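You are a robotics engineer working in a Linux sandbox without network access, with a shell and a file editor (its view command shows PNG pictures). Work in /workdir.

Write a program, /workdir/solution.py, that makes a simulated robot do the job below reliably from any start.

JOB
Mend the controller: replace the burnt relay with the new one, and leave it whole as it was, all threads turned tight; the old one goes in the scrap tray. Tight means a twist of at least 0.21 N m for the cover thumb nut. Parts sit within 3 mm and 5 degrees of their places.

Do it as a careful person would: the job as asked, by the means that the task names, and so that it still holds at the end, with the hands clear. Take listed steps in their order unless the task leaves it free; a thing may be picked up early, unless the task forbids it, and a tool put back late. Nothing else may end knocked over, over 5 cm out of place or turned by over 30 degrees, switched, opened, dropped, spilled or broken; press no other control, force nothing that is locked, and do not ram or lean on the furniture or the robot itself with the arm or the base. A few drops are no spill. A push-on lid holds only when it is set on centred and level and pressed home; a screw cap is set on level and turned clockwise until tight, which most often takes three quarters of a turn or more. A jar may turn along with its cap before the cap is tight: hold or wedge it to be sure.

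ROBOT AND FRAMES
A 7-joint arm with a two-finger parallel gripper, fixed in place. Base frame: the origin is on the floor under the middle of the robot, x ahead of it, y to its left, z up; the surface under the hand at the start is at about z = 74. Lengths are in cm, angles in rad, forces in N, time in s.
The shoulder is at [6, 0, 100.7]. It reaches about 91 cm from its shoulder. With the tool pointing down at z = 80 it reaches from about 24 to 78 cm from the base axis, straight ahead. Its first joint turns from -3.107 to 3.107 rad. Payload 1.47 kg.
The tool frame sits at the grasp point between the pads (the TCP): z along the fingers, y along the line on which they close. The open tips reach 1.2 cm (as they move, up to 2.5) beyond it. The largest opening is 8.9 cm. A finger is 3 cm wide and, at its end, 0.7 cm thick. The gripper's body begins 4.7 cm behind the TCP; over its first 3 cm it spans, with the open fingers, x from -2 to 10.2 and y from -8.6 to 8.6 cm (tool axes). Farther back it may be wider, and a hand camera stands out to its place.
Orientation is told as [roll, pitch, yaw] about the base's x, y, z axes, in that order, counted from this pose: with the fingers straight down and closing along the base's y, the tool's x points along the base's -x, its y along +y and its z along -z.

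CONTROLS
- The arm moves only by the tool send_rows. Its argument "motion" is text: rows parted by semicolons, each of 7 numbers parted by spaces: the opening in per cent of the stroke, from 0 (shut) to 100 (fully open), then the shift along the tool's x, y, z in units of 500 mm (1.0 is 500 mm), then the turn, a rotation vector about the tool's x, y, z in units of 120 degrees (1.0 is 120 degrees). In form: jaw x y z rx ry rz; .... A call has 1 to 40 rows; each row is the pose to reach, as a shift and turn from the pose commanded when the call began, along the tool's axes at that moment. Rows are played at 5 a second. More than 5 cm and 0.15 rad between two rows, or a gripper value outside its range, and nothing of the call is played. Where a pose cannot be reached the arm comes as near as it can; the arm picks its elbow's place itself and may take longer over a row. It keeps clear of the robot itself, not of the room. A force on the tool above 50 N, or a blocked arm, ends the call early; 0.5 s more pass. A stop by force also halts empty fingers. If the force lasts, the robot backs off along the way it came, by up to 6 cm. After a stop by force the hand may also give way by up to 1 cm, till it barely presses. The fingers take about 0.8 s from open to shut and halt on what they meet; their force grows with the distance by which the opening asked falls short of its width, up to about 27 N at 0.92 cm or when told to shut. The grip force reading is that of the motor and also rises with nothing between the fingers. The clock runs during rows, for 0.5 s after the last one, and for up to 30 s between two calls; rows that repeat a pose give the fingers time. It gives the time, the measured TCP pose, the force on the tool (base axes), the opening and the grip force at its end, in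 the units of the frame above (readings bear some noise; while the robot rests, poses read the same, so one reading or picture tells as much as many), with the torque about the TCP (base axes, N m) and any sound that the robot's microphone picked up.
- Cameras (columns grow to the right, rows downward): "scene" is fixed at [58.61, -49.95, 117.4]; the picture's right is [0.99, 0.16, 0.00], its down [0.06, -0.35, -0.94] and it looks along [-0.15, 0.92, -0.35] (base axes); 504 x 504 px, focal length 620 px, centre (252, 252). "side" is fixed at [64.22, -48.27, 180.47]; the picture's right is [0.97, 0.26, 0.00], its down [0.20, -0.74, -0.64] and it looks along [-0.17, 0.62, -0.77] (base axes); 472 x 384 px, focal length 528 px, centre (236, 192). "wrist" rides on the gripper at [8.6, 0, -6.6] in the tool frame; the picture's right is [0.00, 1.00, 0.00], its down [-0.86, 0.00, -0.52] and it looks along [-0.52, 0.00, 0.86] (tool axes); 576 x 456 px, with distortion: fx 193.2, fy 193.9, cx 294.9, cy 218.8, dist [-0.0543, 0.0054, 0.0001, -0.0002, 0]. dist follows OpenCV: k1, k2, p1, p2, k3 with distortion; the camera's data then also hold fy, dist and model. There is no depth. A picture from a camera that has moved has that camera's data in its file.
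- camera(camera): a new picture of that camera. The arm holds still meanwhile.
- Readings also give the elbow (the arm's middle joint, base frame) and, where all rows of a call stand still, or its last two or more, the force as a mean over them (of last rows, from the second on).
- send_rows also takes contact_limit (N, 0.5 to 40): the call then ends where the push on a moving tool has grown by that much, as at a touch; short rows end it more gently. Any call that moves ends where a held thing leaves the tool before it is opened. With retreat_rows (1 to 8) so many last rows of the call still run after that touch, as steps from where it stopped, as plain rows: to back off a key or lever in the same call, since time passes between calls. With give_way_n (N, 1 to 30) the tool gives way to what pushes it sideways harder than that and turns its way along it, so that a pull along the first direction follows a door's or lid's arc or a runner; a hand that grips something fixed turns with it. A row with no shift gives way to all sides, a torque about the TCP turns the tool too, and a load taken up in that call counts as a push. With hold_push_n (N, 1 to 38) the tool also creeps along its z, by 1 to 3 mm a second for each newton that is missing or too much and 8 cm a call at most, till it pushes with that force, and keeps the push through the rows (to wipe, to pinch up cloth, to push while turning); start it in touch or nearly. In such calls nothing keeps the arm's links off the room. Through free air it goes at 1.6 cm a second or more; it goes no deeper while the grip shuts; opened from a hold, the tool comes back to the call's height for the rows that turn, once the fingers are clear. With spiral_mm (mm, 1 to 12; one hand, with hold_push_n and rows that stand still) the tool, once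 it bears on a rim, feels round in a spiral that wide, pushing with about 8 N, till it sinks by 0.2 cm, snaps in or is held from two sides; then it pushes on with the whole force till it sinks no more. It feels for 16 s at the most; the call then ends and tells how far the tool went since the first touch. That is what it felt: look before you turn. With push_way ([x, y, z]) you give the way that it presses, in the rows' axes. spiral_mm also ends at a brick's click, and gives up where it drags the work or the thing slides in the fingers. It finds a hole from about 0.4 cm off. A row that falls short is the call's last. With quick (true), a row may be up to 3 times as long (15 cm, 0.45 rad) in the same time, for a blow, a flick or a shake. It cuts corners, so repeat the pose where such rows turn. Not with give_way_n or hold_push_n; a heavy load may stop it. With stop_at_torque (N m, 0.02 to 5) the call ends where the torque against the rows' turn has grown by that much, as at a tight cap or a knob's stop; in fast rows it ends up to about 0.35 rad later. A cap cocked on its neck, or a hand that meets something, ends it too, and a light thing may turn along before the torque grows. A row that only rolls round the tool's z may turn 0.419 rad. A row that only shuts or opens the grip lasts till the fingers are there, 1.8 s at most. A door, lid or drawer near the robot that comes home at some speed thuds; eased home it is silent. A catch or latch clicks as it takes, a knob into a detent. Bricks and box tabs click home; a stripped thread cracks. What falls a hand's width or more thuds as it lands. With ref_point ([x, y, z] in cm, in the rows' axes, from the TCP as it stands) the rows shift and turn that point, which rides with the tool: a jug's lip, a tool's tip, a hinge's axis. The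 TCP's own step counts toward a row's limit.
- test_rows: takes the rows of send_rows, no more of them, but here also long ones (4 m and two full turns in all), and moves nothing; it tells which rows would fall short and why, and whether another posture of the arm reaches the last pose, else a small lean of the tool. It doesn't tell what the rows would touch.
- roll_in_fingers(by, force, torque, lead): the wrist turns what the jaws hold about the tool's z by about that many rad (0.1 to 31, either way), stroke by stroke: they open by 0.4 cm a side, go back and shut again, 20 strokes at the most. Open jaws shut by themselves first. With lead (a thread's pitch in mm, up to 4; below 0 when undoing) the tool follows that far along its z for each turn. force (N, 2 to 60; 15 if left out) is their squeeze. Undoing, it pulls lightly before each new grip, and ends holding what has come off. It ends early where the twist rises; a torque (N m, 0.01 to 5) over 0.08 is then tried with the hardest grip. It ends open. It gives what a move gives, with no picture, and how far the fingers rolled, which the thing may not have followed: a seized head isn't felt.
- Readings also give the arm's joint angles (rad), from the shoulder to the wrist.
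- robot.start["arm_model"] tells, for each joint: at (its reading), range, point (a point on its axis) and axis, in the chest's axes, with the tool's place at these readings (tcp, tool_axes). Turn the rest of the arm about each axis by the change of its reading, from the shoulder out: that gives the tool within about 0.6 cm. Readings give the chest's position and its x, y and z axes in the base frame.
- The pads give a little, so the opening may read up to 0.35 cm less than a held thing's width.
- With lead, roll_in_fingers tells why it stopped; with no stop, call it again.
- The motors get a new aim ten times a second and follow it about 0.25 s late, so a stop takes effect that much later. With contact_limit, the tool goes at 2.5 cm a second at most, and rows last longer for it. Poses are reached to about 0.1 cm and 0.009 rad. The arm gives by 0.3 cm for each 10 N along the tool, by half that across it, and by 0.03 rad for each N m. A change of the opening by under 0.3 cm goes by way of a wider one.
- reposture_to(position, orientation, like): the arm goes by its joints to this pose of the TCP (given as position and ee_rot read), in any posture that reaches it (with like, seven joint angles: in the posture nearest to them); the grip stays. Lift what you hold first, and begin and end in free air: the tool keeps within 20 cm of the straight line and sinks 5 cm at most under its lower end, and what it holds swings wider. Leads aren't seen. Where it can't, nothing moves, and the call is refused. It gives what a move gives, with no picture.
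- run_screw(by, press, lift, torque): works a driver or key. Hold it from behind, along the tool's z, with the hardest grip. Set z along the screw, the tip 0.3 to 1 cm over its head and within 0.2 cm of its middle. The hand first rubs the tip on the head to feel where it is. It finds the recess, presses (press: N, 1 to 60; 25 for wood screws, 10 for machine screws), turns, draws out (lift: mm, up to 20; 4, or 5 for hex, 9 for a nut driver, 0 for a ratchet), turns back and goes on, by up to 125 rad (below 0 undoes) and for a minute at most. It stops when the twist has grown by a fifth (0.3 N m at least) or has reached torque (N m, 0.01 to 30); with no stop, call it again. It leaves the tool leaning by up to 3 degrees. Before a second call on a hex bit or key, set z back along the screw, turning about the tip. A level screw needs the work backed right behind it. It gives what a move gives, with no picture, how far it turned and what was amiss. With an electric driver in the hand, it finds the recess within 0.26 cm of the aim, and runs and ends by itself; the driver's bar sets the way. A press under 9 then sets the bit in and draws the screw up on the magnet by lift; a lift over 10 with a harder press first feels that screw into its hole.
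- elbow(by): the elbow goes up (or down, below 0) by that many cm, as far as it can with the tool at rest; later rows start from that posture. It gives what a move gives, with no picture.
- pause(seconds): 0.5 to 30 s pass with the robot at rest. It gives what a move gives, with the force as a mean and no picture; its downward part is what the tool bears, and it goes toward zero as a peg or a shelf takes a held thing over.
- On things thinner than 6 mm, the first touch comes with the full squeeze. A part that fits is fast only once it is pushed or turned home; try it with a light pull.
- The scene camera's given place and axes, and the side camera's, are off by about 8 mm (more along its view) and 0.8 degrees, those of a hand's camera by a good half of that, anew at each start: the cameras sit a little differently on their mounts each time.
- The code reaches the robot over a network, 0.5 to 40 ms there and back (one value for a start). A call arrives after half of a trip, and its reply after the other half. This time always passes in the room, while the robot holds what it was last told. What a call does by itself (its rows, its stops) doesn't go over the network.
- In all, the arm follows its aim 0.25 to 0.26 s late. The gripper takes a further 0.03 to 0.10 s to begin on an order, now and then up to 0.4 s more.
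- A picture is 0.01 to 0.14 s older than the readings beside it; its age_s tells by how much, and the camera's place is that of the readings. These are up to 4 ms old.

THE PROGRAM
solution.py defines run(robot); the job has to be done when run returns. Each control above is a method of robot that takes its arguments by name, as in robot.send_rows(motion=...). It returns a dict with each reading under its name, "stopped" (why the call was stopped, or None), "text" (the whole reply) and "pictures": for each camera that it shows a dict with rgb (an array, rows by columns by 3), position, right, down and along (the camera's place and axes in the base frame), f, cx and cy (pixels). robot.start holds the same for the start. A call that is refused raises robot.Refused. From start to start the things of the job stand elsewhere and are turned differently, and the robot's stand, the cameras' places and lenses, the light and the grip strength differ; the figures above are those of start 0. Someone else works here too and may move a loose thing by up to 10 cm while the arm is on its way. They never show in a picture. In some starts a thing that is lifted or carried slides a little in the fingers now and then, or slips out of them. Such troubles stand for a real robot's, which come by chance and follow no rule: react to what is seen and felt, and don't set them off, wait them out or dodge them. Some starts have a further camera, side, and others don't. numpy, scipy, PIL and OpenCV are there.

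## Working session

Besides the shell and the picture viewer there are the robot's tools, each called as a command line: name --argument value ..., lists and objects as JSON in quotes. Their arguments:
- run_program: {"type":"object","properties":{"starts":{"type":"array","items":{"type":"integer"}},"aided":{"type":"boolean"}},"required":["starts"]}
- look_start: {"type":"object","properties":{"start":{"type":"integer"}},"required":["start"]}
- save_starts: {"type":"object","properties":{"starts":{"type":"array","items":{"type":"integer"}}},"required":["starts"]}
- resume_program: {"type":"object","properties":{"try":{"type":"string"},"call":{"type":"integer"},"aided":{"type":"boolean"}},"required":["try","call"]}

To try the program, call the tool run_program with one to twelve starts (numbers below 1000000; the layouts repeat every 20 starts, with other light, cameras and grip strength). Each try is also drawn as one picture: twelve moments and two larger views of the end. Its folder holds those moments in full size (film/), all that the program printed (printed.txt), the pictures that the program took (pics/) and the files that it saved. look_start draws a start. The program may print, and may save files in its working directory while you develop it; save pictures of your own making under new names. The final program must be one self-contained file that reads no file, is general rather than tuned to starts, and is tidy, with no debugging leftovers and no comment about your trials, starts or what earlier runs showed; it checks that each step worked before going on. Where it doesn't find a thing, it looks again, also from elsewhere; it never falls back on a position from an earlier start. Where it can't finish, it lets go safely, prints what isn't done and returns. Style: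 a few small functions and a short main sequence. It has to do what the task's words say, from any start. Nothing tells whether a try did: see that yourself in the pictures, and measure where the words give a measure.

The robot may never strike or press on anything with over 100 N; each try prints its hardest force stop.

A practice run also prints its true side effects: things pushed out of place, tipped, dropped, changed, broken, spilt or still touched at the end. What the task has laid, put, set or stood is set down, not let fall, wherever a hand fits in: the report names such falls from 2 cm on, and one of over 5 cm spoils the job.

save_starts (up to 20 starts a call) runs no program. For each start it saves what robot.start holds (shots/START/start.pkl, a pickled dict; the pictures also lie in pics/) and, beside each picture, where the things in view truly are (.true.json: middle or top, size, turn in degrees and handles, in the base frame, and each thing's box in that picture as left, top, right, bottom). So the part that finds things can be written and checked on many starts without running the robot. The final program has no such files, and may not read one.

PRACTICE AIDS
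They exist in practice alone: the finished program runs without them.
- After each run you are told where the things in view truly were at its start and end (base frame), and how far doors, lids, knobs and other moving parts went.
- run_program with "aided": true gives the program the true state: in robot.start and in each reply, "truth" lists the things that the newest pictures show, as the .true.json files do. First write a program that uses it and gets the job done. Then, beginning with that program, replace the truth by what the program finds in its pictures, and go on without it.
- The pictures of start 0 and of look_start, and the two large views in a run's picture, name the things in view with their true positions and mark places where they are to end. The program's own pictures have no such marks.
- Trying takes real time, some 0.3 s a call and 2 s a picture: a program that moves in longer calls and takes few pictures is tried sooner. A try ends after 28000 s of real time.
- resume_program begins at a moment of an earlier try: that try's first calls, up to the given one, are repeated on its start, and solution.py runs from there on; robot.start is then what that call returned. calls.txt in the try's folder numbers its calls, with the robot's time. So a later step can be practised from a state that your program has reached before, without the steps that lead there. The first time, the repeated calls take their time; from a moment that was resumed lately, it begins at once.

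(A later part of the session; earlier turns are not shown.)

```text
truly, at the end (base frame, cm): controller cover middle [47.8, 28.2, 82.7], turned -45.0 degrees; relay middle [47.7, 28.3, 77.8], turned -45.0 degrees; cover thumb nut middle [40.1, 35.9, 82.4], turned 61.0 degrees; cover thumb nut middle [55.4, 20.6, 82.4], turned -29.0 degrees; burnt relay middle [69.8, 14.8, 76.9], turned -45.0 degrees; scrap tray top [69.7, 14.8, 74.4], turned -45.0 degrees; kiln controller middle [47.8, 28.2, 78.2], turned -45.0 degrees; leaflet middle [62.3, 51.2, 87.3], turned -47.0 degrees; spares holder middle [58.4, 5.7, 75.1], turned -45.0 degrees; scrap tray middle [69.7, 14.8, 75.5], turned -45.0 degrees
rce: [0.19, -0.13, -0.03]']
[roll] t=443.6 p=[-10.87   0.08  84.52] e=[-0.16 -0.05  0.04] er=[-0.2 -0.3 -0.2] F=[-3.0, 4.1, -0.7] M=[0.0, 0.01, 0.04] w=2.8 q=[-0.62  2.37] ['cover thumb [0.15 0.04 1.82]y-65t0'] []
[regrip] t=448.2 p=[-10.71   0.06  84.48] e=[ 0.   -0.07 -0.  ] er=[ 0.3  -0.   -0.42] F=[-0.2, -0.1, 0.2] M=[-0.01, -0.01, -0.01] w=2.72 q=[ 0.04 -2.45] ['cover thumb [0.17 0.02 1.78]y9t0'] ['mean force: [0.12, -0.33, 0.06]']
[roll] t=451.4 p=[-10.83  -0.02  84.4 ] e=[-0.12 -0.15 -0.  ] er=[-0.2 -0.4 -0.6] F=[-1.3, -1.3, -0.5] M=[0.0, -0.06, -0.01] w=2.71 q=[-0.64  2.36] ['cover thumb [0.05 0.02 1.8 ]y13t0'] []
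[regrip] t=456.0 p=[-10.71   0.06  84.39] e=[ 0.   -0.07 -0.01] er=[-0.   -0.   -0.42] F=[-1.8, -0.2, 0.4] M=[-0.03, 0.04, 0.01] w=2.77 q=[ 0.04 -2.45] ['cover thumb [0.17 0.01 1.79]y86t0'] ['mean force: [-0.8, 0.3, 0.49]']
[roll] t=459.2 p=[-10.85   0.04  84.32] e=[-0.14 -0.09 -0.  ] er=[-0.2  0.2 -0.1] F=[-1.3, 2.0, 0.3] M=[0.16, 0.04, 0.01] w=2.77 q=[-0.63  2.37] ['cover thumb [0.1  0.04 1.82]y86t0'] []
[regrip] t=463.9 p=[-10.72   0.06  84.34] e=[-0.01 -0.07  0.02] er=[ 0.2  -0.   -0.22] F=[-1.3, 0.3, -0.4] M=[-0.03, 0.01, 0.01] w=2.75 q=[ 0.03 -2.45] ['cover thumb [0.16 0.   1.84]y160t0'] ['mean force: [0.1, 0.04, 0.02]']
[roll] t=467.1 p=[-10.84  -0.01  84.26] e=[-0.13 -0.14  0.02] er=[-0.2  0.2  0.1] F=[-2.6, 0.6, -0.5] M=[0.1, 0.01, 0.02] w=2.69 q=[-0.59  2.38] ['cover thumb [0.06 0.02 1.86]y-198t0'] []
[regrip] t=471.7 p=[-10.68   0.08  84.29] e=[ 0.03 -0.04  0.05] er=[ 0.4  -0.   -0.02] F=[0.4, 1.8, -0.8] M=[0.03, 0.0, 0.01] w=2.78 q=[ 0.08 -2.44] ['cover thumb [0.21 0.02 1.89]y-124t0'] ['mean force: [0.02, 0.52, 0.24]']
[roll] t=474.0 p=[-10.79  -0.01  84.25] e=[0. 0. 0.] er=[0. 0. 0.] F=[2.8, 1.4, -0.1] M=[0.08, 0.0, 0.0] w=2.75 q=[-0.31  0.36] ['cover thumb [-0.06  0.    1.85]y248t0'] ['stopped in row 9: the torque grew by the amount asked; the commanded p']
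[roll_in_fingers] t=486.9 p=[-10.78   0.01  84.24] e=[ 0.01  0.03 -0.01] er=[-0.25 -0.6   8.5 ] F=[1.1, -0.2, 0.2] M=[0.0, 0.02, -0.01] w=4.12 q=[-0.29  0.45] ['cover thumb [-0.08  0.    1.84]y220t0'] ['mean force: [-0.05, 0.09, -0.06]', 'fingers rolled: 0.471', 'strokes: 2', 'stopped: the twist at the wrist rose to the torque asked for']
[] t=487.9 p=[-10.73  -0.08  88.89] e=[ 0.05 -0.09 -0.11] er=[-0.1 -0.   0.2] F=[-0.3, 0.6, 0.0] M=[0.0, -0.03, -0.04] w=4.12 q=[-0.29  0.48] [] []
PIC 70 nut_on
   T cover thumb nut [-10.82  -0.07  82.4 ] 61.0 0 
wall 769.6733059883118

start 9: the program ran to its end; ended at 419 s after 268 calls; force stops 0; side effects: kc nut0 is still touched; picture: runs/009_start9/film.png
truly, at the start (base frame, cm): controller cover middle [37.2, 31.8, 82.7], turned -45.0 degrees; relay middle [32.3, 15.4, 76.5], turned 47.0 degrees; cover thumb nut middle [29.6, 39.5, 82.4], turned -45.0 degrees; cover thumb nut middle [44.8, 24.2, 82.4], turned -45.0 degrees; scrap tray top [59.1, 18.4, 74.4], turned -45.0 degrees; spares holder middle [47.8, 9.2, 75.1], turned -45.0 degrees; scrap tray middle [59.1, 18.4, 75.5], turned -45.0 degrees; kiln controller middle [37.2, 31.8, 78.2], turned -45.0 degrees
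truly, at the end (base frame, cm): controller cover middle [37.1, 31.9, 82.7], turned -45.0 degrees; relay middle [37.2, 31.9, 77.8], turned 135.0 degrees; cover thumb nut middle [29.4, 39.7, 83.5], turned 125.0 degrees; cover thumb nut middle [44.8, 24.2, 82.4], turned -101.0 degrees; burnt relay middle [59.1, 18.4, 76.9], turned -45.0 degrees; scrap tray top [59.1, 18.4, 74.4], turned -45.0 degrees; kiln controller middle [37.2, 31.8, 78.2], turned -45.0 degrees; leaflet middle [53.0, 48.8, 87.3], turned -44.0 degrees; spares holder middle [47.8, 9.2, 75.1], turned -45.0 degrees; scrap tray middle [59.1, 18.4, 75.5], turned -45.0 degrees
.11] er=[-0.2   0.   -0.02] F=[0.8, 0.5, 0.0] M=[0.03, 0.01, 0.0] w=4.44 q=[2.34 0.77] [] []
PIC 64 nut2_hover
   T cover thumb nut [-14.99 -13.44  74.7 ] -94.0 0 
[] t=403.8 p=[-14.98 -13.35  80.9 ] e=[0.01 0.08 0.2 ] er=[ 0.   -0.3   0.18] F=[-0.1, -0.4, -0.3] M=[0.0, -0.04, 0.01] w=4.44 q=[2.19 0.63] [] []
PIC 65 nut2_near
   T cover thumb nut [-14.99 -13.44  74.7 ] -94.0 0 
[] t=406.2 p=[-15.04 -13.4   76.69] e=[-0.05  0.04  0.04] er=[ 0.2  -0.2  -0.02] F=[-0.1, 0.2, -0.7] M=[0.02, 0.02, -0.01] w=4.44 q=[2.16 0.34] ['cover thumb [-0.03  0.05  1.99]y41t0'] []
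[] t=407.3 p=[-15.03 -13.41  76.69] e=[-0.04  0.02  0.04] er=[ 0.2  -0.2  -0.02] F=[-0.6, 0.0, 0.3] M=[0.01, 0.0, -0.05] w=2.72 q=[2.16 0.34] ['cover thumb [ 0.05 -0.03  1.99]y42t0'] ['mean force: [-0.02, 0.0, 0.02]']
[] t=408.4 p=[-15.   -13.56  87.03] e=[-0.01 -0.12  0.03] er=[ 0.2  -0.   -0.02] F=[-0.3, 0.0, 0.3] M=[-0.02, -0.03, -0.03] w=2.72 q=[2.29 0.77] ['cover thumb [-0.02  0.01  2.03]y42t0'] []
PIC 66 nut2_held
[] t=410.0 p=[-10.61  -0.01  86.96] e=[ 0.19 -0.01 -0.04] er=[ 0.2  -0.   -0.02] F=[-0.3, -0.1, -0.2] M=[0.01, 0.01, -0.03] w=2.72 q=[2.   0.04] ['cover thumb [0.01 0.01 1.96]y42t0'] []
PIC 67 nut2_over
   T controller cover [-0.14 -0.   82.7 ] -45.0 0 
[roll] t=412.0 p=[-10.69   0.03  86.98] e=[ 0.11  0.03 -0.02] er=[ 0.   -0.4   0.68] F=[0.4, -0.3, 0.1] M=[-0.03, 0.03, -0.02] w=2.72 q=[ 2.27 -2.4 ] ['cover thumb [-0.03  0.01  1.98]y42t0'] []
[] t=412.9 p=[-11.07   0.13  85.6 ] e=[0.05 0.03 0.  ] er=[-0.2  -0.    0.18] F=[-0.2, 0.1, 0.3] M=[0.0, -0.01, -0.02] w=2.72 q=[ 2.34 -2.42] ['cover thumb [-0.03 -0.03  2.  ]y42t0'] []
[touch] t=414.3 p=[-11.09   0.21  85.15] e=[0.02 0.1  0.  ] er=[-0.3  -0.    0.38] F=[0.6, -0.7, -0.1] M=[0.01, 0.0, -0.01] w=2.72 q=[ 2.34 -2.43] ['cover thumb [-0.    0.    1.95]y42t0'] ['stopped in row 5: the force on the tool changed by as much as was aske']
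[] t=415.0 p=[-11.09   0.21  85.15] e=[0.02 0.1  0.1 ] er=[-0.3  -0.    0.38] F=[0.0, -1.5, 3.6] M=[-0.03, 0.01, 0.01] w=2.72 q=[ 2.34 -2.43] ['cover thumb [-0.    0.    2.05]y42t0'] []
[roll] t=418.2 p=[-11.1    0.14  85.15] e=[0.01 0.04 0.18] er=[ 0.  -0.2  0.4] F=[0.5, 0.0, 4.5] M=[-0.04, -0.03, 0.0] w=2.72 q=[1.63 2.04] ['cover thumb [0.06 0.04 2.05]y41t0'] []
[pull] t=419.3 p=[-11.07   0.06  85.54] e=[ 0.05 -0.04 -0.03] er=[-0.2 -0.   0.3] F=[-0.1, -0.7, 0.8] M=[0.04, -0.04, -0.02] w=2.72 q=[1.62 2.04] ['cover thumb [-0.03  0.02  2.04]y41t0'] []
PIC 68 nut2_first
NOT ENGAGED
wall 686.4398562908173

start 11: the program ran to its end; ended at 482 s after 284 calls; force stops 0; side effects: none; picture: runs/009_start11/film.png
truly, at the start (base frame, cm): controller cover middle [43.8, 1.2, 82.7], turned -90.0 degrees; relay middle [30.1, -30.6, 76.5], turned 180.0 degrees; cover thumb nut middle [43.8, 12.0, 82.4], turned -90.0 degrees; cover thumb nut middle [43.8, -9.6, 82.4], turned -90.0 degrees; scrap tray top [46.7, -21.9, 74.4], turned -110.0 degrees; leaflet middle [68.6, 8.9, 87.3], turned -98.0 degrees; kiln controller middle [43.8, 1.2, 78.2], turned -90.0 degrees
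truly, at the end (base frame, cm): controller cover middle [43.9, 1.3, 82.7], turned -90.0 degrees; relay middle [43.9, 1.3, 77.8], turned -90.0 degrees; cover thumb nut middle [43.8, 12.1, 82.4], turned -125.0 degrees; cover thumb nut middle [43.9, -9.5, 82.4], turned -3.0 degrees; burnt relay middle [46.7, -21.9, 76.9], turned -90.0 degrees; scrap tray top [46.7, -21.9, 74.4], turned -110.0 degrees; kiln controller middle [43.9, 1.3, 78.2], turned -90.0 degrees; leaflet middle [68.6, 8.9, 87.3], turned -98.0 degrees; scrap tray middle [46.7, -21.9, 75.5], turned -110.0 degrees; spares holder middle [35.3, -22.3, 75.1], turned -90.0 degrees
9.3 p=[-10.89   0.01  84.62] e=[ 0.11 -0.11 -0.03] er=[-0.3   0.6  -0.44] F=[-2.9, -2.6, 1.3] M=[0.0, -0.04, 0.02] w=2.7 q=[0.21 2.51] ['cover thumb [-0.01  0.01  2.02]y13t0'] []
[regrip] t=444.5 p=[-10.87   0.03  84.6 ] e=[ 0.13 -0.09 -0.05] er=[ 0.5   0.2  -0.26] F=[-1.4, -3.8, 1.7] M=[-0.06, 0.04, -0.01] w=2.84 q=[ 0.09 -2.48] ['cover thumb [0.03 0.03 2.  ]y86t0'] ['mean force: [-0.86, -2.14, 0.81]']
[roll] t=447.6 p=[-10.86   0.01  84.52] e=[ 0.14 -0.11 -0.05] er=[-0.    0.2   0.06] F=[-2.5, -3.6, 0.7] M=[-0.04, -0.02, 0.05] w=2.84 q=[0.21 2.52] ['cover thumb [-0.03  0.03  1.92]y86t0'] []
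[regrip] t=452.4 p=[-10.84  -0.02  84.54] e=[ 0.16 -0.14 -0.03] er=[ 0.2   0.2  -0.16] F=[-2.6, -4.1, 1.3] M=[-0.07, 0.1, -0.02] w=2.73 q=[ 0.09 -2.48] ['cover thumb [-0.    0.07  1.94]y159t0'] ['mean force: [-1.38, -2.84, 0.79]']
[roll] t=455.5 p=[-10.84  -0.01  84.45] e=[ 0.16 -0.13 -0.04] er=[-0.4   0.2  -0.24] F=[-0.1, -4.8, 0.1] M=[-0.07, 0.06, 0.01] w=2.73 q=[0.2  2.51] ['cover thumb [-0.06  0.02  1.95]y-200t0'] []
[regrip] t=460.2 p=[-10.83   0.06  84.48] e=[ 0.17 -0.06 -0.01] er=[ 0.3  -0.   -0.36] F=[-1.5, -2.5, 2.1] M=[-0.09, 0.04, 0.0] w=2.73 q=[ 0.09 -2.48] ['cover thumb [0.08 0.05 1.98]y-127t0'] ['mean force: [-1.02, -2.2, 0.62]']
[roll] t=463.5 p=[-10.92   0.06  84.4 ] e=[ 0.08 -0.06 -0.01] er=[-0.   -0.2  -0.14] F=[-1.7, -3.0, 0.1] M=[0.01, -0.03, 0.04] w=2.73 q=[0.21 2.51] ['cover thumb [0.06 0.04 2.  ]y-127t0'] []
[regrip] t=468.2 p=[-10.86   0.07  84.41] e=[ 0.14 -0.05 -0.  ] er=[ 0.5   0.4  -0.16] F=[-1.6, -3.9, 1.3] M=[-0.02, 0.05, -0.01] w=2.73 q=[ 0.1  -2.48] ['cover thumb [0.07 0.02 2.01]y-54t0'] ['mean force: [-0.91, -1.88, 0.71]']
[roll] t=469.5 p=[-10.94  -0.02  84.4 ] e=[0. 0. 0.] er=[0. 0. 0.] F=[-0.7, -0.1, -0.6] M=[0.02, -0.02, -0.08] w=2.73 q=[ 0.12 -1.73] ['cover thumb [-0.04  0.01  2.  ]y-46t0'] ['stopped in row 4: the torque grew by the amount asked; the commanded p']
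[roll_in_fingers] t=481.3 p=[-10.98  -0.01  84.39] e=[-0.04  0.01 -0.01] er=[ 0.35  0.24 28.1 ] F=[0.2, -0.3, 0.1] M=[-0.04, 0.02, 0.0] w=4.1 q=[ 0.12 -1.45] ['cover thumb [-0.08  0.01  1.99]y-62t0'] ['mean force: [-0.06, 0.07, -0.08]', 'fingers rolled: 0.035', 'strokes: 2', 'stopped: the twist at the wrist rose to the torque asked for']
[] t=482.2 p=[-10.97  -0.14  89.01] e=[ 0.01 -0.13  0.01] er=[-0.1  0.   0. ] F=[0.5, -0.6, -0.7] M=[0.01, -0.05, -0.02] w=4.1 q=[ 0.12 -1.46] [] []
PIC 68 nut_on
   T cover thumb nut [-10.9   0.   82.4] -125.0 0 
wall 806.3770034313202

start 13: the program ran to its end; ended at 488 s after 286 calls; force stops 0; side effects: none; picture: runs/009_start13/film.png
truly, at the start (base frame, cm): controller cover middle [44.3, 31.8, 82.7], turned -45.0 degrees; relay middle [42.7, 13.0, 76.5], turned -113.0 degrees; cover thumb nut middle [36.6, 39.5, 82.4], turned -45.0 degrees; cover thumb nut middle [51.9, 24.2, 82.4], turned -45.0 degrees; scrap tray top [62.6, 18.7, 74.4], turned -107.0 degrees; spares holder middle [54.9, 9.2, 75.1], turned -45.0 degrees; kiln controller middle [44.3, 31.8, 78.2], turned -45.0 degrees; scrap tray middle [62.6, 18.7, 75.5], turned -107.0 degrees
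truly, at the end (base frame, cm): controller cover middle [44.1, 31.8, 82.7], turned -44.0 degrees; relay middle [44.2, 31.7, 77.8], turned -45.0 degrees; cover thumb nut middle [36.5, 39.3, 82.4], turned -67.0 degrees; cover thumb nut middle [51.8, 24.1, 82.4], turned 92.0 degrees; burnt relay middle [62.7, 18.7, 76.9], turned -45.0 degrees; scrap tray top [62.6, 18.7, 74.4], turned -107.0 degrees; kiln controller middle [44.2, 31.7, 78.2], turned -45.0 degrees; leaflet middle [57.9, 55.6, 87.3], turned -54.0 degrees; scrap tray middle [62.6, 18.7, 75.5], turned -107.0 degrees; spares holder middle [54.9, 9.2, 75.1], turned -45.0 degrees
0.19]']
[roll] t=446.5 p=[-10.85  -0.25  84.59] e=[ 0.01  0.02 -0.05] er=[0.3 0.  0.4] F=[-1.0, -0.6, -0.3] M=[0.01, -0.03, 0.0] w=2.76 q=[-0.31  2.44] ['cover thumb [-0.01 -0.04  1.99]y9t0'] []
[regrip] t=451.2 p=[-10.88  -0.29  84.61] e=[-0.03 -0.02 -0.03] er=[-0.3  -0.    0.48] F=[0.4, 1.0, -0.9] M=[0.02, -0.02, 0.02] w=2.76 q=[ 0.31 -2.41] ['cover thumb [-0.1  -0.02  2.01]y82t0'] ['mean force: [-0.28, 0.12, 0.02]']
[roll] t=454.3 p=[-10.84  -0.26  84.52] e=[ 0.01  0.01 -0.04] er=[-0.2  0.3  0.1] F=[1.6, -3.0, 0.3] M=[-0.03, 0.12, -0.01] w=2.76 q=[-0.31  2.44] ['cover thumb [-0.03 -0.05  1.92]y82t0'] []
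[regrip] t=459.0 p=[-10.9   -0.28  84.52] e=[-0.04 -0.01 -0.04] er=[ 0.2  -0.2  -0.12] F=[0.7, 0.8, 0.4] M=[-0.02, -0.01, 0.0] w=2.8 q=[ 0.27 -2.42] ['cover thumb [-0.09 -0.03  1.92]y155t0'] ['mean force: [0.09, 0.03, 0.1]']
[roll] t=462.1 p=[-10.81  -0.26  84.47] e=[ 0.04  0.01 -0.01] er=[-0.   0.3  0.6] F=[0.4, -1.8, 0.9] M=[-0.01, 0.02, 0.05] w=2.8 q=[-0.31  2.44] ['cover thumb [-0.05 -0.03  1.97]y-205t0'] []
[regrip] t=466.5 p=[-10.87  -0.28  84.49] e=[-0.02 -0.01  0.01] er=[-0.   -0.2  -0.12] F=[-0.5, 0.9, -0.2] M=[-0.01, -0.02, 0.03] w=2.75 q=[ 0.28 -2.42] ['cover thumb [-0.08 -0.01  1.99]y-132t0'] ['mean force: [0.05, -0.07, 0.27]']
[roll] t=469.6 p=[-10.83  -0.26  84.41] e=[0.03 0.01 0.01] er=[-0.2 -0.   0.1] F=[1.2, 0.3, 0.7] M=[0.02, 0.07, 0.04] w=2.75 q=[-0.3   2.43] ['cover thumb [-0.03 -0.04  2.01]y-131t0'] []
[regrip] t=474.0 p=[-10.9   -0.3   84.36] e=[-0.04 -0.03 -0.04] er=[-0.1  -0.5  -0.12] F=[-0.2, 2.5, -0.3] M=[0.04, 0.01, 0.06] w=2.78 q=[ 0.29 -2.41] ['cover thumb [-0.11 -0.02  1.96]y-59t0'] ['mean force: [-0.37, 1.22, 0.07]']
[roll] t=474.9 p=[-10.91  -0.3   84.36] e=[0. 0. 0.] er=[0. 0. 0.] F=[-0.9, 1.1, 0.7] M=[-0.07, 0.06, 0.01] w=2.68 q=[ 0.28 -2.23] ['cover thumb [-0.13 -0.01  1.96]y-45t0'] ['stopped in row 2: the torque grew by the amount asked; the commanded p']
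[roll_in_fingers] t=487.2 p=[-10.92  -0.26  84.36] e=[-0.01  0.04  0.  ] er=[-0.24 -0.24 44.1 ] F=[-0.3, -1.0, -0.2] M=[0.02, 0.01, 0.02] w=4.15 q=[ 0.24 -1.8 ] ['cover thumb [-0.12 -0.    1.96]y-71t0'] ['mean force: [-0.14, 0.09, -0.17]', 'fingers rolled: 0.192', 'strokes: 2', 'stopped: the twist at the wrist rose to the torque asked for']
[] t=488.2 p=[-10.98  -0.49  89.  ] e=[-0.06 -0.23  0.  ] er=[0. 0. 0.] F=[0.3, 0.3, 0.2] M=[0.0, -0.03, -0.01] w=4.15 q=[ 0.25 -1.82] [] []
PIC 69 nut_on
   T cover thumb nut [-10.82  -0.21  82.4 ] -67.0 0 
wall 820.4236972332001

start 16: the program crashed; ended at 189 s after 99 calls; force stops 1, the hardest at 50 N; side effects: kc cover is still touched; picture: runs/009_start16/film.png
truly, at the start (base frame, cm): controller cover middle [37.2, 31.8, 82.7], turned -45.0 degrees; relay middle [66.7, 10.2, 76.5], turned 111.0 degrees; cover thumb nut middle [29.6, 39.5, 82.4], turned -45.0 degrees; cover thumb nut middle [44.8, 24.2, 82.4], turned -45.0 degrees; scrap tray top [59.1, 18.4, 74.4], turned -45.0 degrees; spares holder middle [47.8, 9.2, 75.1], turned -45.0 degrees; scrap tray middle [59.1, 18.4, 75.5], turned -45.0 degrees; kiln controller middle [37.2, 31.8, 78.2], turned -45.0 degrees
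truly, at the end (base frame, cm): keeper bar middle [37.2, 31.8, 80.7], turned -45.0 degrees; controller cover middle [19.8, 49.6, 79.1], turned -45.0 degrees; relay middle [32.8, 36.2, 77.8], turned -45.0 degrees; relay middle [66.7, 10.2, 76.5], turned 111.0 degrees; relay middle [41.6, 27.4, 77.8], turned -45.0 degrees; cover thumb nut middle [17.2, 32.9, 74.7], turned -89.0 degrees; cover thumb nut middle [21.9, 27.9, 74.7], turned -63.0 degrees; burnt relay middle [37.2, 31.8, 77.8], turned -45.0 degrees; scrap tray top [59.1, 18.4, 74.4], turned -45.0 degrees; kiln controller middle [37.2, 31.8, 78.2], turned -45.0 degrees; mosaic tile middle [-11.8, 85.3, 76.0], turned -36.0 degrees; mosaic tile middle [-18.0, 79.2, 76.0], turned -55.0 degrees; leaflet middle [59.5, 42.4, 87.3], turned -44.0 degrees; mosaic tile middle [-5.7, 91.5, 76.0], turned -51.0 degrees
 F=[0.6, -0.8, -0.2] M=[-0.02, 0.01, -0.03] w=4.06 q=[ 0.34 -1.55] [] []
PIC 12 cover_hover
   T controller cover [ 0.   0.  82.7] -45.0 0 
[] t=180.9 p=[-0.35 -0.02 88.32] e=[-0.35 -0.02 -0.08] er=[-0.2  -0.    0.36] F=[-0.1, -0.2, -1.0] M=[0.02, 0.01, -0.03] w=4.06 q=[ 0.34 -1.54] [] []
PIC 13 cover_near
   T controller cover [ 0.   0.  82.7] -45.0 0 
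[] t=183.2 p=[ 0.03 -0.11 84.5 ] e=[ 0.03 -0.11  0.1 ] er=[ 0.   -0.    0.36] F=[-0.4, -0.2, 0.7] M=[-0.01, 0.0, 0.0] w=4.06 q=[ 0.34 -1.52] ['controller c[0.03 0.11 1.8 ]y0t0'] []
[] t=184.5 p=[ 0.03 -0.1  84.52] e=[ 0.03 -0.1   0.12] er=[-0.2  -0.    0.16] F=[1.3, 0.6, 0.1] M=[0.1, 0.21, 0.1] w=1.56 q=[ 0.34 -1.52] ['controller c[0.1  0.02 1.82]y0t0'] ['mean force: [0.41, 0.1, 0.35]']
PIC 14 cover_grip
[] t=185.7 p=[-0.01  0.04 86.03] e=[-0.01  0.04  0.03] er=[0.2  0.   0.36] F=[0.5, -0.3, -4.0] M=[-0.01, 0.0, 0.02] w=1.56 q=[ 0.34 -1.53] ['controller c[-0.01 -0.03  1.73]y0t0'] []
PIC 15 cover_held
[] t=188.0 p=[-28.81   0.02  86.81] e=[0.19 0.02 0.31] er=[-0.2   0.2   0.56] F=[1.0, 0.0, -3.4] M=[0.08, 0.12, -0.02] w=1.56 q=[ 0.54 -0.83] [] []
[] t=189.4 p=[-29.56   0.3   80.07] e=[0. 0. 0.] er=[0. 0. 0.] F=[-0.4, -0.9, -2.3] M=[0.07, -0.08, -0.02] w=1.56 q=[ 0.49 -0.75] [] ['stops so far: 1, the hardest at 50 N', 'stopped in row 3: the force on the tool passed its limit at 50 N (the ']
wall 322.9217848777771
Traceback (most recent call last):
  File "solution.py", line 114, in run
    try: job(a)
         ~~~^^^
  File "solution.py", line 130, in job
    a.go(P(0, 0, 86), step=.6); a.pic('cover_held'); a.go(P(-29, 0, 86.5)); put(a, P(-29, 0, 77), 4, 'cover')
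                                                                            ~~~^^^^^^^^^^^^^^^^^^^^^^^^^^^^^^
  File "solution.py", line 83, in put
    a.go(p + [0, 0, 1.2]); a.go(p - [0, 0, .6], step=.3, contact_limit=3, tag='put'); a.pic(tag + '_put'); a.go(jaw=jaw); a.go(a.cp * [1, 1, 0] + [0, 0, 89]); a.pic(tag + '_parked')
    ~~~~^^^^^^^^^^^^^^^^^
  File "solution.py", line 53, in go
    if st and not kw: raise RuntimeError(st)
                      ^^^^^^^^^^^^^^^^^^^^^^
RuntimeError: stopped in row 3: the force on the tool passed its limit at 50 N (the readings are from after the stop); the commanded pose is now the measured one

start 18: the program ran to its end; ended at 237 s after 152 calls; force stops 0; side effects: none; picture: runs/009_start18/film.png
truly, at the start (base frame, cm): controller cover middle [47.8, 35.4, 82.7], turned -45.0 degrees; relay middle [53.8, 17.4, 75.7], turned -172.0 degrees; cover thumb nut middle [40.2, 43.0, 82.4], turned -45.0 degrees; cover thumb nut middle [55.4, 27.7, 82.4], turned -45.0 degrees; scrap tray top [66.1, 24.4, 74.4], turned 42.0 degrees; kiln controller middle [47.8, 35.4, 78.2], turned -45.0 degrees; leaflet middle [65.5, 56.4, 87.3], turned -39.0 degrees; scrap tray middle [66.1, 24.4, 75.5], turned 42.0 degrees
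truly, at the end (base frame, cm): keeper bar middle [15.9, 48.8, 74.4], turned -45.0 degrees; controller cover middle [27.3, 56.0, 75.3], turned -45.0 degrees; relay middle [43.4, 39.7, 77.8], turned -45.0 degrees; relay middle [53.8, 17.4, 75.7], turned -172.0 degrees; relay middle [52.2, 31.0, 77.8], turned -45.0 degrees; cover thumb nut middle [27.6, 36.4, 74.7], turned -67.0 degrees; cover thumb nut middle [32.6, 31.6, 74.7], turned -36.0 degrees; burnt relay middle [66.1, 24.3, 76.9], turned -45.0 degrees; scrap tray top [66.1, 24.4, 74.4], turned 42.0 degrees; spares holder middle [56.1, 8.9, 75.1], turned -51.0 degrees; scrap tray middle [66.1, 24.4, 75.5], turned 42.0 degrees; kiln controller middle [47.8, 35.4, 78.2], turned -45.0 degrees; leaflet middle [65.5, 56.4, 87.3], turned -39.0 degrees
7 -0.16] er=[-0.   -0.2  -0.34] F=[-0.4, 0.9, -0.5] M=[-0.06, 0.01, -0.04] w=3.41 q=[ 0.39 -1.87] ['burnt relay[ 0.08 -0.06  2.44]y-0t0'] []
PIC 29 tray
   T scrap tray [20.72  5.16 75.5 ] 42.0 0 MOVED
[] t=222.1 p=[20.74  4.87 88.41] e=[ 0.02 -0.29 -0.09] er=[-0.   -0.2  -0.14] F=[0.2, 0.2, -0.1] M=[-0.01, 0.02, 0.0] w=3.41 q=[ 0.4  -1.83] ['burnt relay[0.03 0.01 2.51]y-0t0'] []
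[] t=223.2 p=[20.63  4.95 80.52] e=[-0.08 -0.21 -0.08] er=[-0.   -0.4  -0.34] F=[-0.4, -0.4, -1.7] M=[0.04, 0.01, 0.0] w=3.41 q=[ 0.37 -1.8 ] ['burnt relay[ 0.07 -0.07  2.52]y-0t0'] []
[put] t=225.0 p=[20.82  5.11 79.38] e=[ 0.11 -0.05  0.  ] er=[-0.   -0.3  -0.14] F=[0.8, 0.2, 0.0] M=[0.0, 0.03, -0.01] w=3.41 q=[ 0.36 -1.8 ] ['burnt relay[ 0.04 -0.02  2.48]y-0t0'] ['stopped in row 6: the force on the tool changed by as much as was aske']
PIC 30 burnt_put
[] t=226.0 p=[20.82  5.11 79.37] e=[ 0.11 -0.05 -0.01] er=[-0.   -0.3  -0.14] F=[-0.1, 0.1, 0.1] M=[0.0, 0.0, 0.02] w=4.99 q=[ 0.36 -1.8 ] ['burnt relay[ 0.04 -0.02  2.47]y-0t0'] ['mean force: [-0.12, -0.19, 0.25]']
[] t=227.1 p=[20.78  5.03 88.88] e=[ 0.06 -0.13 -0.12] er=[ 0.2  -0.2  -0.34] F=[0.2, 0.5, -0.4] M=[-0.02, -0.01, 0.03] w=4.99 q=[ 0.4  -1.83] [] []
PIC 31 burnt_parked
[roll] t=228.5 p=[20.74  5.14 89.08] e=[ 0.02 -0.02  0.08] er=[0.2  0.   0.18] F=[-1.1, 0.1, -0.3] M=[-0.02, -0.03, -0.03] w=4.99 q=[ 0.12 -0.35] [] []
[] t=230.8 p=[21.96 -9.86 97.99] e=[-0.04  0.14 -0.01] er=[0.2  0.   0.18] F=[0.1, 0.3, 0.6] M=[0.03, -0.02, 0.02] w=5.48 q=[ 0.11 -0.52] [] []
PIC 32 spare_wide
   T relay [16.97 -8.49 75.7 ] -172.0 90 
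[roll] t=232.1 p=[21.98 -9.89 98.  ] e=[-0.02  0.11  0.  ] er=[ 0.2  -0.2  -0.52] F=[0.6, -0.8, -0.8] M=[0.02, 0.01, 0.0] w=5.48 q=[ 0.17 -1.44] [] []
[] t=234.0 p=[17.02 -8.66 87.89] e=[ 0.05 -0.18 -0.11] er=[ 0.2  -0.   -0.22] F=[0.0, 0.4, 0.6] M=[0.03, 0.01, 0.01] w=5.48 q=[ 0.21 -1.32] [] []
PIC 33 spare_hover
[roll] t=235.5 p=[16.99 -8.53 88.01] e=[ 0.02 -0.05  0.01] er=[0.4 0.  0. ] F=[0.0, 0.5, 0.5] M=[-0.03, 0.0, -0.02] w=5.48 q=[0.05 0.22] [] []
[] t=236.2 p=[16.99 -8.53 88.02] e=[ 0.02 -0.05  0.02] er=[ 0.4 -0.2  0. ] F=[-0.6, 0.6, -0.5] M=[0.02, 0.03, 0.0] w=5.48 q=[0.05 0.22] [] ['mean force: [0.14, 0.02, 0.27]']
PIC 34 spare_hover
   T relay [16.97 -8.49 75.7 ] -172.0 90 
[] t=237.2 p=[17.1  -8.57 82.8 ] e=[ 0.13 -0.08  0.1 ] er=[0.4 0.  0.2] F=[0.0, -0.4, 0.3] M=[0.03, -0.05, 0.0] w=5.48 q=[0.05 0.22] [] []
PIC 35 spare_near
   T relay [16.97 -8.49 75.7 ] -172.0 90 
wall 376.3092803955078
```

```bash
cd /workdir/runs/; grep -E "OFF|SLOT|MOVED|DROPPED|NOT ENG|wall|Error|heard" 009*/printed.txt | cut -c1-120
```

```text
009_start0/printed.txt:OFF [-0.02  0.1 ]
009_start0/printed.txt:SLOT 0.0
009_start0/printed.txt:[pull] t=216.8 p=[ 0.02 -0.01 82.29] e=[ 0.02 -0.01 -0.01] er=[-0.   -0.2  -0.24] F=[-0.1, 0.5, -
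009_start0/printed.txt:[spiral] t=254.8 p=[-0.02 -0.05 80.27] e=[0. 0. 0.] er=[0. 0. 0.] F=[0.2, -1.4, -0.5] M=[0.02, -0
009_start0/printed.txt:   T controller cover [-34.65   0.71  75.3 ] -45.0 0 MOVED
009_start0/printed.txt:wall 785.6658339500427
009_start11/printed.txt:OFF [-0.1   0.02]
009_start11/printed.txt:SLOT 0.0
009_start11/printed.txt:[pull] t=215.3 p=[ 0.02 -0.03 82.2 ] e=[ 0.02 -0.03 -0.1 ] er=[-0.2   0.2   0.02] F=[-0.9, 0.2, 
009_start11/printed.txt:   T scrap tray [23.1  2.9 75.5] -110.0 0 MOVED
009_start11/printed.txt:[spiral] t=253.1 p=[-0.11  0.01 80.3 ] e=[0. 0. 0.] er=[0. 0. 0.] F=[-1.1, -0.5, 1.8] M=[0.01, 0
009_start11/printed.txt:wall 806.3770034313202
009_start13/printed.txt:OFF [ 0.02 -0.2 ]
009_start13/printed.txt:SLOT 0.0
009_start13/printed.txt:[pull] t=211.8 p=[ 0.05 -0.08 82.3 ] e=[ 0.05 -0.08  0.  ] er=[-0.2   0.2  -0.34] F=[0.1, -0.2, 
009_start13/printed.txt:   T scrap tray [22.2   3.68 75.5 ] -107.0 0 MOVED
009_start13/printed.txt:[spiral] t=248.3 p=[ 0.12  0.05 80.18] e=[0. 0. 0.] er=[0. 0. 0.] F=[-0.6, 1.2, 0.2] M=[0.04, -0
009_start13/printed.txt:   T keeper bar [-36.63 -11.17  74.4 ] -45.0 0 MOVED
009_start13/printed.txt:wall 820.4236972332001
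009_start16/printed.txt:OFF [-0.01  0.2 ]
009_start16/printed.txt:wall 322.9217848777771
009_start16/printed.txt:    if st and not kw: raise RuntimeError(st)
009_start16/printed.txt:RuntimeError: stopped in row 3: the force on the tool passed its limit at 50 N (the readings are
009_start18/printed.txt:OFF [ 0. -0.]
009_start18/printed.txt:SLOT 0.0
009_start18/printed.txt:[pull] t=218.4 p=[-0.04 -0.04 82.26] e=[-0.04 -0.04 -0.04] er=[ 0.2  -0.2  -0.14] F=[0.0, -0.6, 
009_start18/printed.txt:   T scrap tray [20.72  5.16 75.5 ] 42.0 0 MOVED
009_start18/printed.txt:wall 376.3092803955078
009_start2/printed.txt:OFF [0. 0.]
009_start2/printed.txt:SLOT 0.0
009_start2/printed.txt:[pull] t=217.8 p=[ 0.08 -0.04 82.39] e=[ 0.08 -0.04  0.09] er=[-0.    0.   -0.14] F=[0.2, 0.0, -0
009_start2/printed.txt:[spiral] t=254.3 p=[-0.01  0.02 80.28] e=[0. 0. 0.] er=[0. 0. 0.] F=[-0.2, -0.3, 0.8] M=[0.06, 0.
009_start2/printed.txt:wall 741.051851272583
009_start3/printed.txt:OFF [-0.12 -0.16]
009_start3/printed.txt:SLOT 0.0
009_start3/printed.txt:[pull] t=215.4 p=[-0.05  0.05 82.32] e=[-0.05  0.05  0.02] er=[ 0.2  -0.   -0.04] F=[-0.2, 0.2, -
009_start3/printed.txt:[spiral] t=250.9 p=[ 0.11  0.04 82.04] e=[0. 0. 0.] er=[0. 0. 0.] F=[1.0, -0.1, 0.4] M=[0.09, -0.
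009_start3/printed.txt:   T controller cover [-33.38  -3.11  75.3 ] -45.0 0 MOVED
009_start3/printed.txt:   T controller cover [-36.2   -5.23  75.3 ] -44.0 0 MOVED
009_start3/printed.txt:   T controller cover [-36.2   -5.23  75.3 ] -44.0 0 MOVED
009_start3/printed.txt:DROPPED stopped in row 10: the held thing left the tool; the commanded pose is now the measured o
009_start3/printed.txt:wall 475.8575532436371
009_start4/printed.txt:OFF [-0.07 -0.07]
009_start4/printed.txt:SLOT 0.0
009_start4/printed.txt:[pull] t=219.2 p=[-0.03 -0.01 82.3 ] e=[-0.03 -0.01  0.  ] er=[0.4  0.   0.16] F=[-0.8, -1.2, -0.
009_start4/printed.txt:   T relay [ 22.06 -16.12  76.5 ] 164.0 0 MOVED
009_start4/printed.txt:DROPPED stopped in row 3: the held thing left the tool; the commanded pose is now the measured on
009_start4/printed.txt:wall 397.7151143550873
009_start5/printed.txt:OFF [0. 0.]
009_start5/printed.txt:SLOT 0.0
009_start5/printed.txt:[pull] t=211.8 p=[ 0.02 -0.01 82.24] e=[ 0.02 -0.01 -0.06] er=[ 0.    0.2  -0.14] F=[-0.5, 0.1, -
009_start5/printed.txt:[spiral] t=248.2 p=[ 0.01  0.01 80.31] e=[0. 0. 0.] er=[0. 0. 0.] F=[-0.2, 1.4, -1.0] M=[-0.02, 0
009_start5/printed.txt:DROPPED stopped in row 3: the held thing left the tool; the commanded pose is now the measured on
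009_start5/printed.txt:wall 453.4663174152374
009_start7/printed.txt:OFF [-0.09 -0.04]
009_start7/printed.txt:SLOT 0.0
009_start7/printed.txt:[pull] t=209.9 p=[-0.03  0.04 82.28] e=[-0.03  0.04 -0.02] er=[-0.2   0.   -0.04] F=[0.1, -0.5, -
009_start7/printed.txt:[spiral] t=243.8 p=[ 0.04  0.01 80.29] e=[0. 0. 0.] er=[0. 0. 0.] F=[0.9, -0.7, 1.1] M=[0.06, 0.0
009_start7/printed.txt:wall 763.1178722381592
009_start8/printed.txt:OFF [0.02 0.2 ]
009_start8/printed.txt:SLOT 0.0
009_start8/printed.txt:[pull] t=221.8 p=[ 0.08  0.01 82.28] e=[ 0.08  0.01 -0.02] er=[ 0.2   0.2  -0.14] F=[-0.1, 0.3, -
009_start8/printed.txt:[spiral] t=257.4 p=[-0.02 -0.01 80.32] e=[0. 0. 0.] er=[0. 0. 0.] F=[-0.3, 0.0, 0.8] M=[-0.01, -0
009_start8/printed.txt:wall 769.6733059883118
009_start9/printed.txt:OFF [-0.17  0.1 ]
009_start9/printed.txt:SLOT 0.0
009_start9/printed.txt:[pull] t=210.6 p=[-0.04  0.01 82.27] e=[-0.04  0.01 -0.03] er=[ 0.   -0.    0.06] F=[-0.2, -0.5, 
009_start9/printed.txt:[spiral] t=246.7 p=[ 0.02  0.05 80.34] e=[0. 0. 0.] er=[0. 0. 0.] F=[-0.2, -1.0, -0.8] M=[-0.03, 
009_start9/printed.txt:NOT ENGAGED
009_start9/printed.txt:wall 686.4398562908173
```

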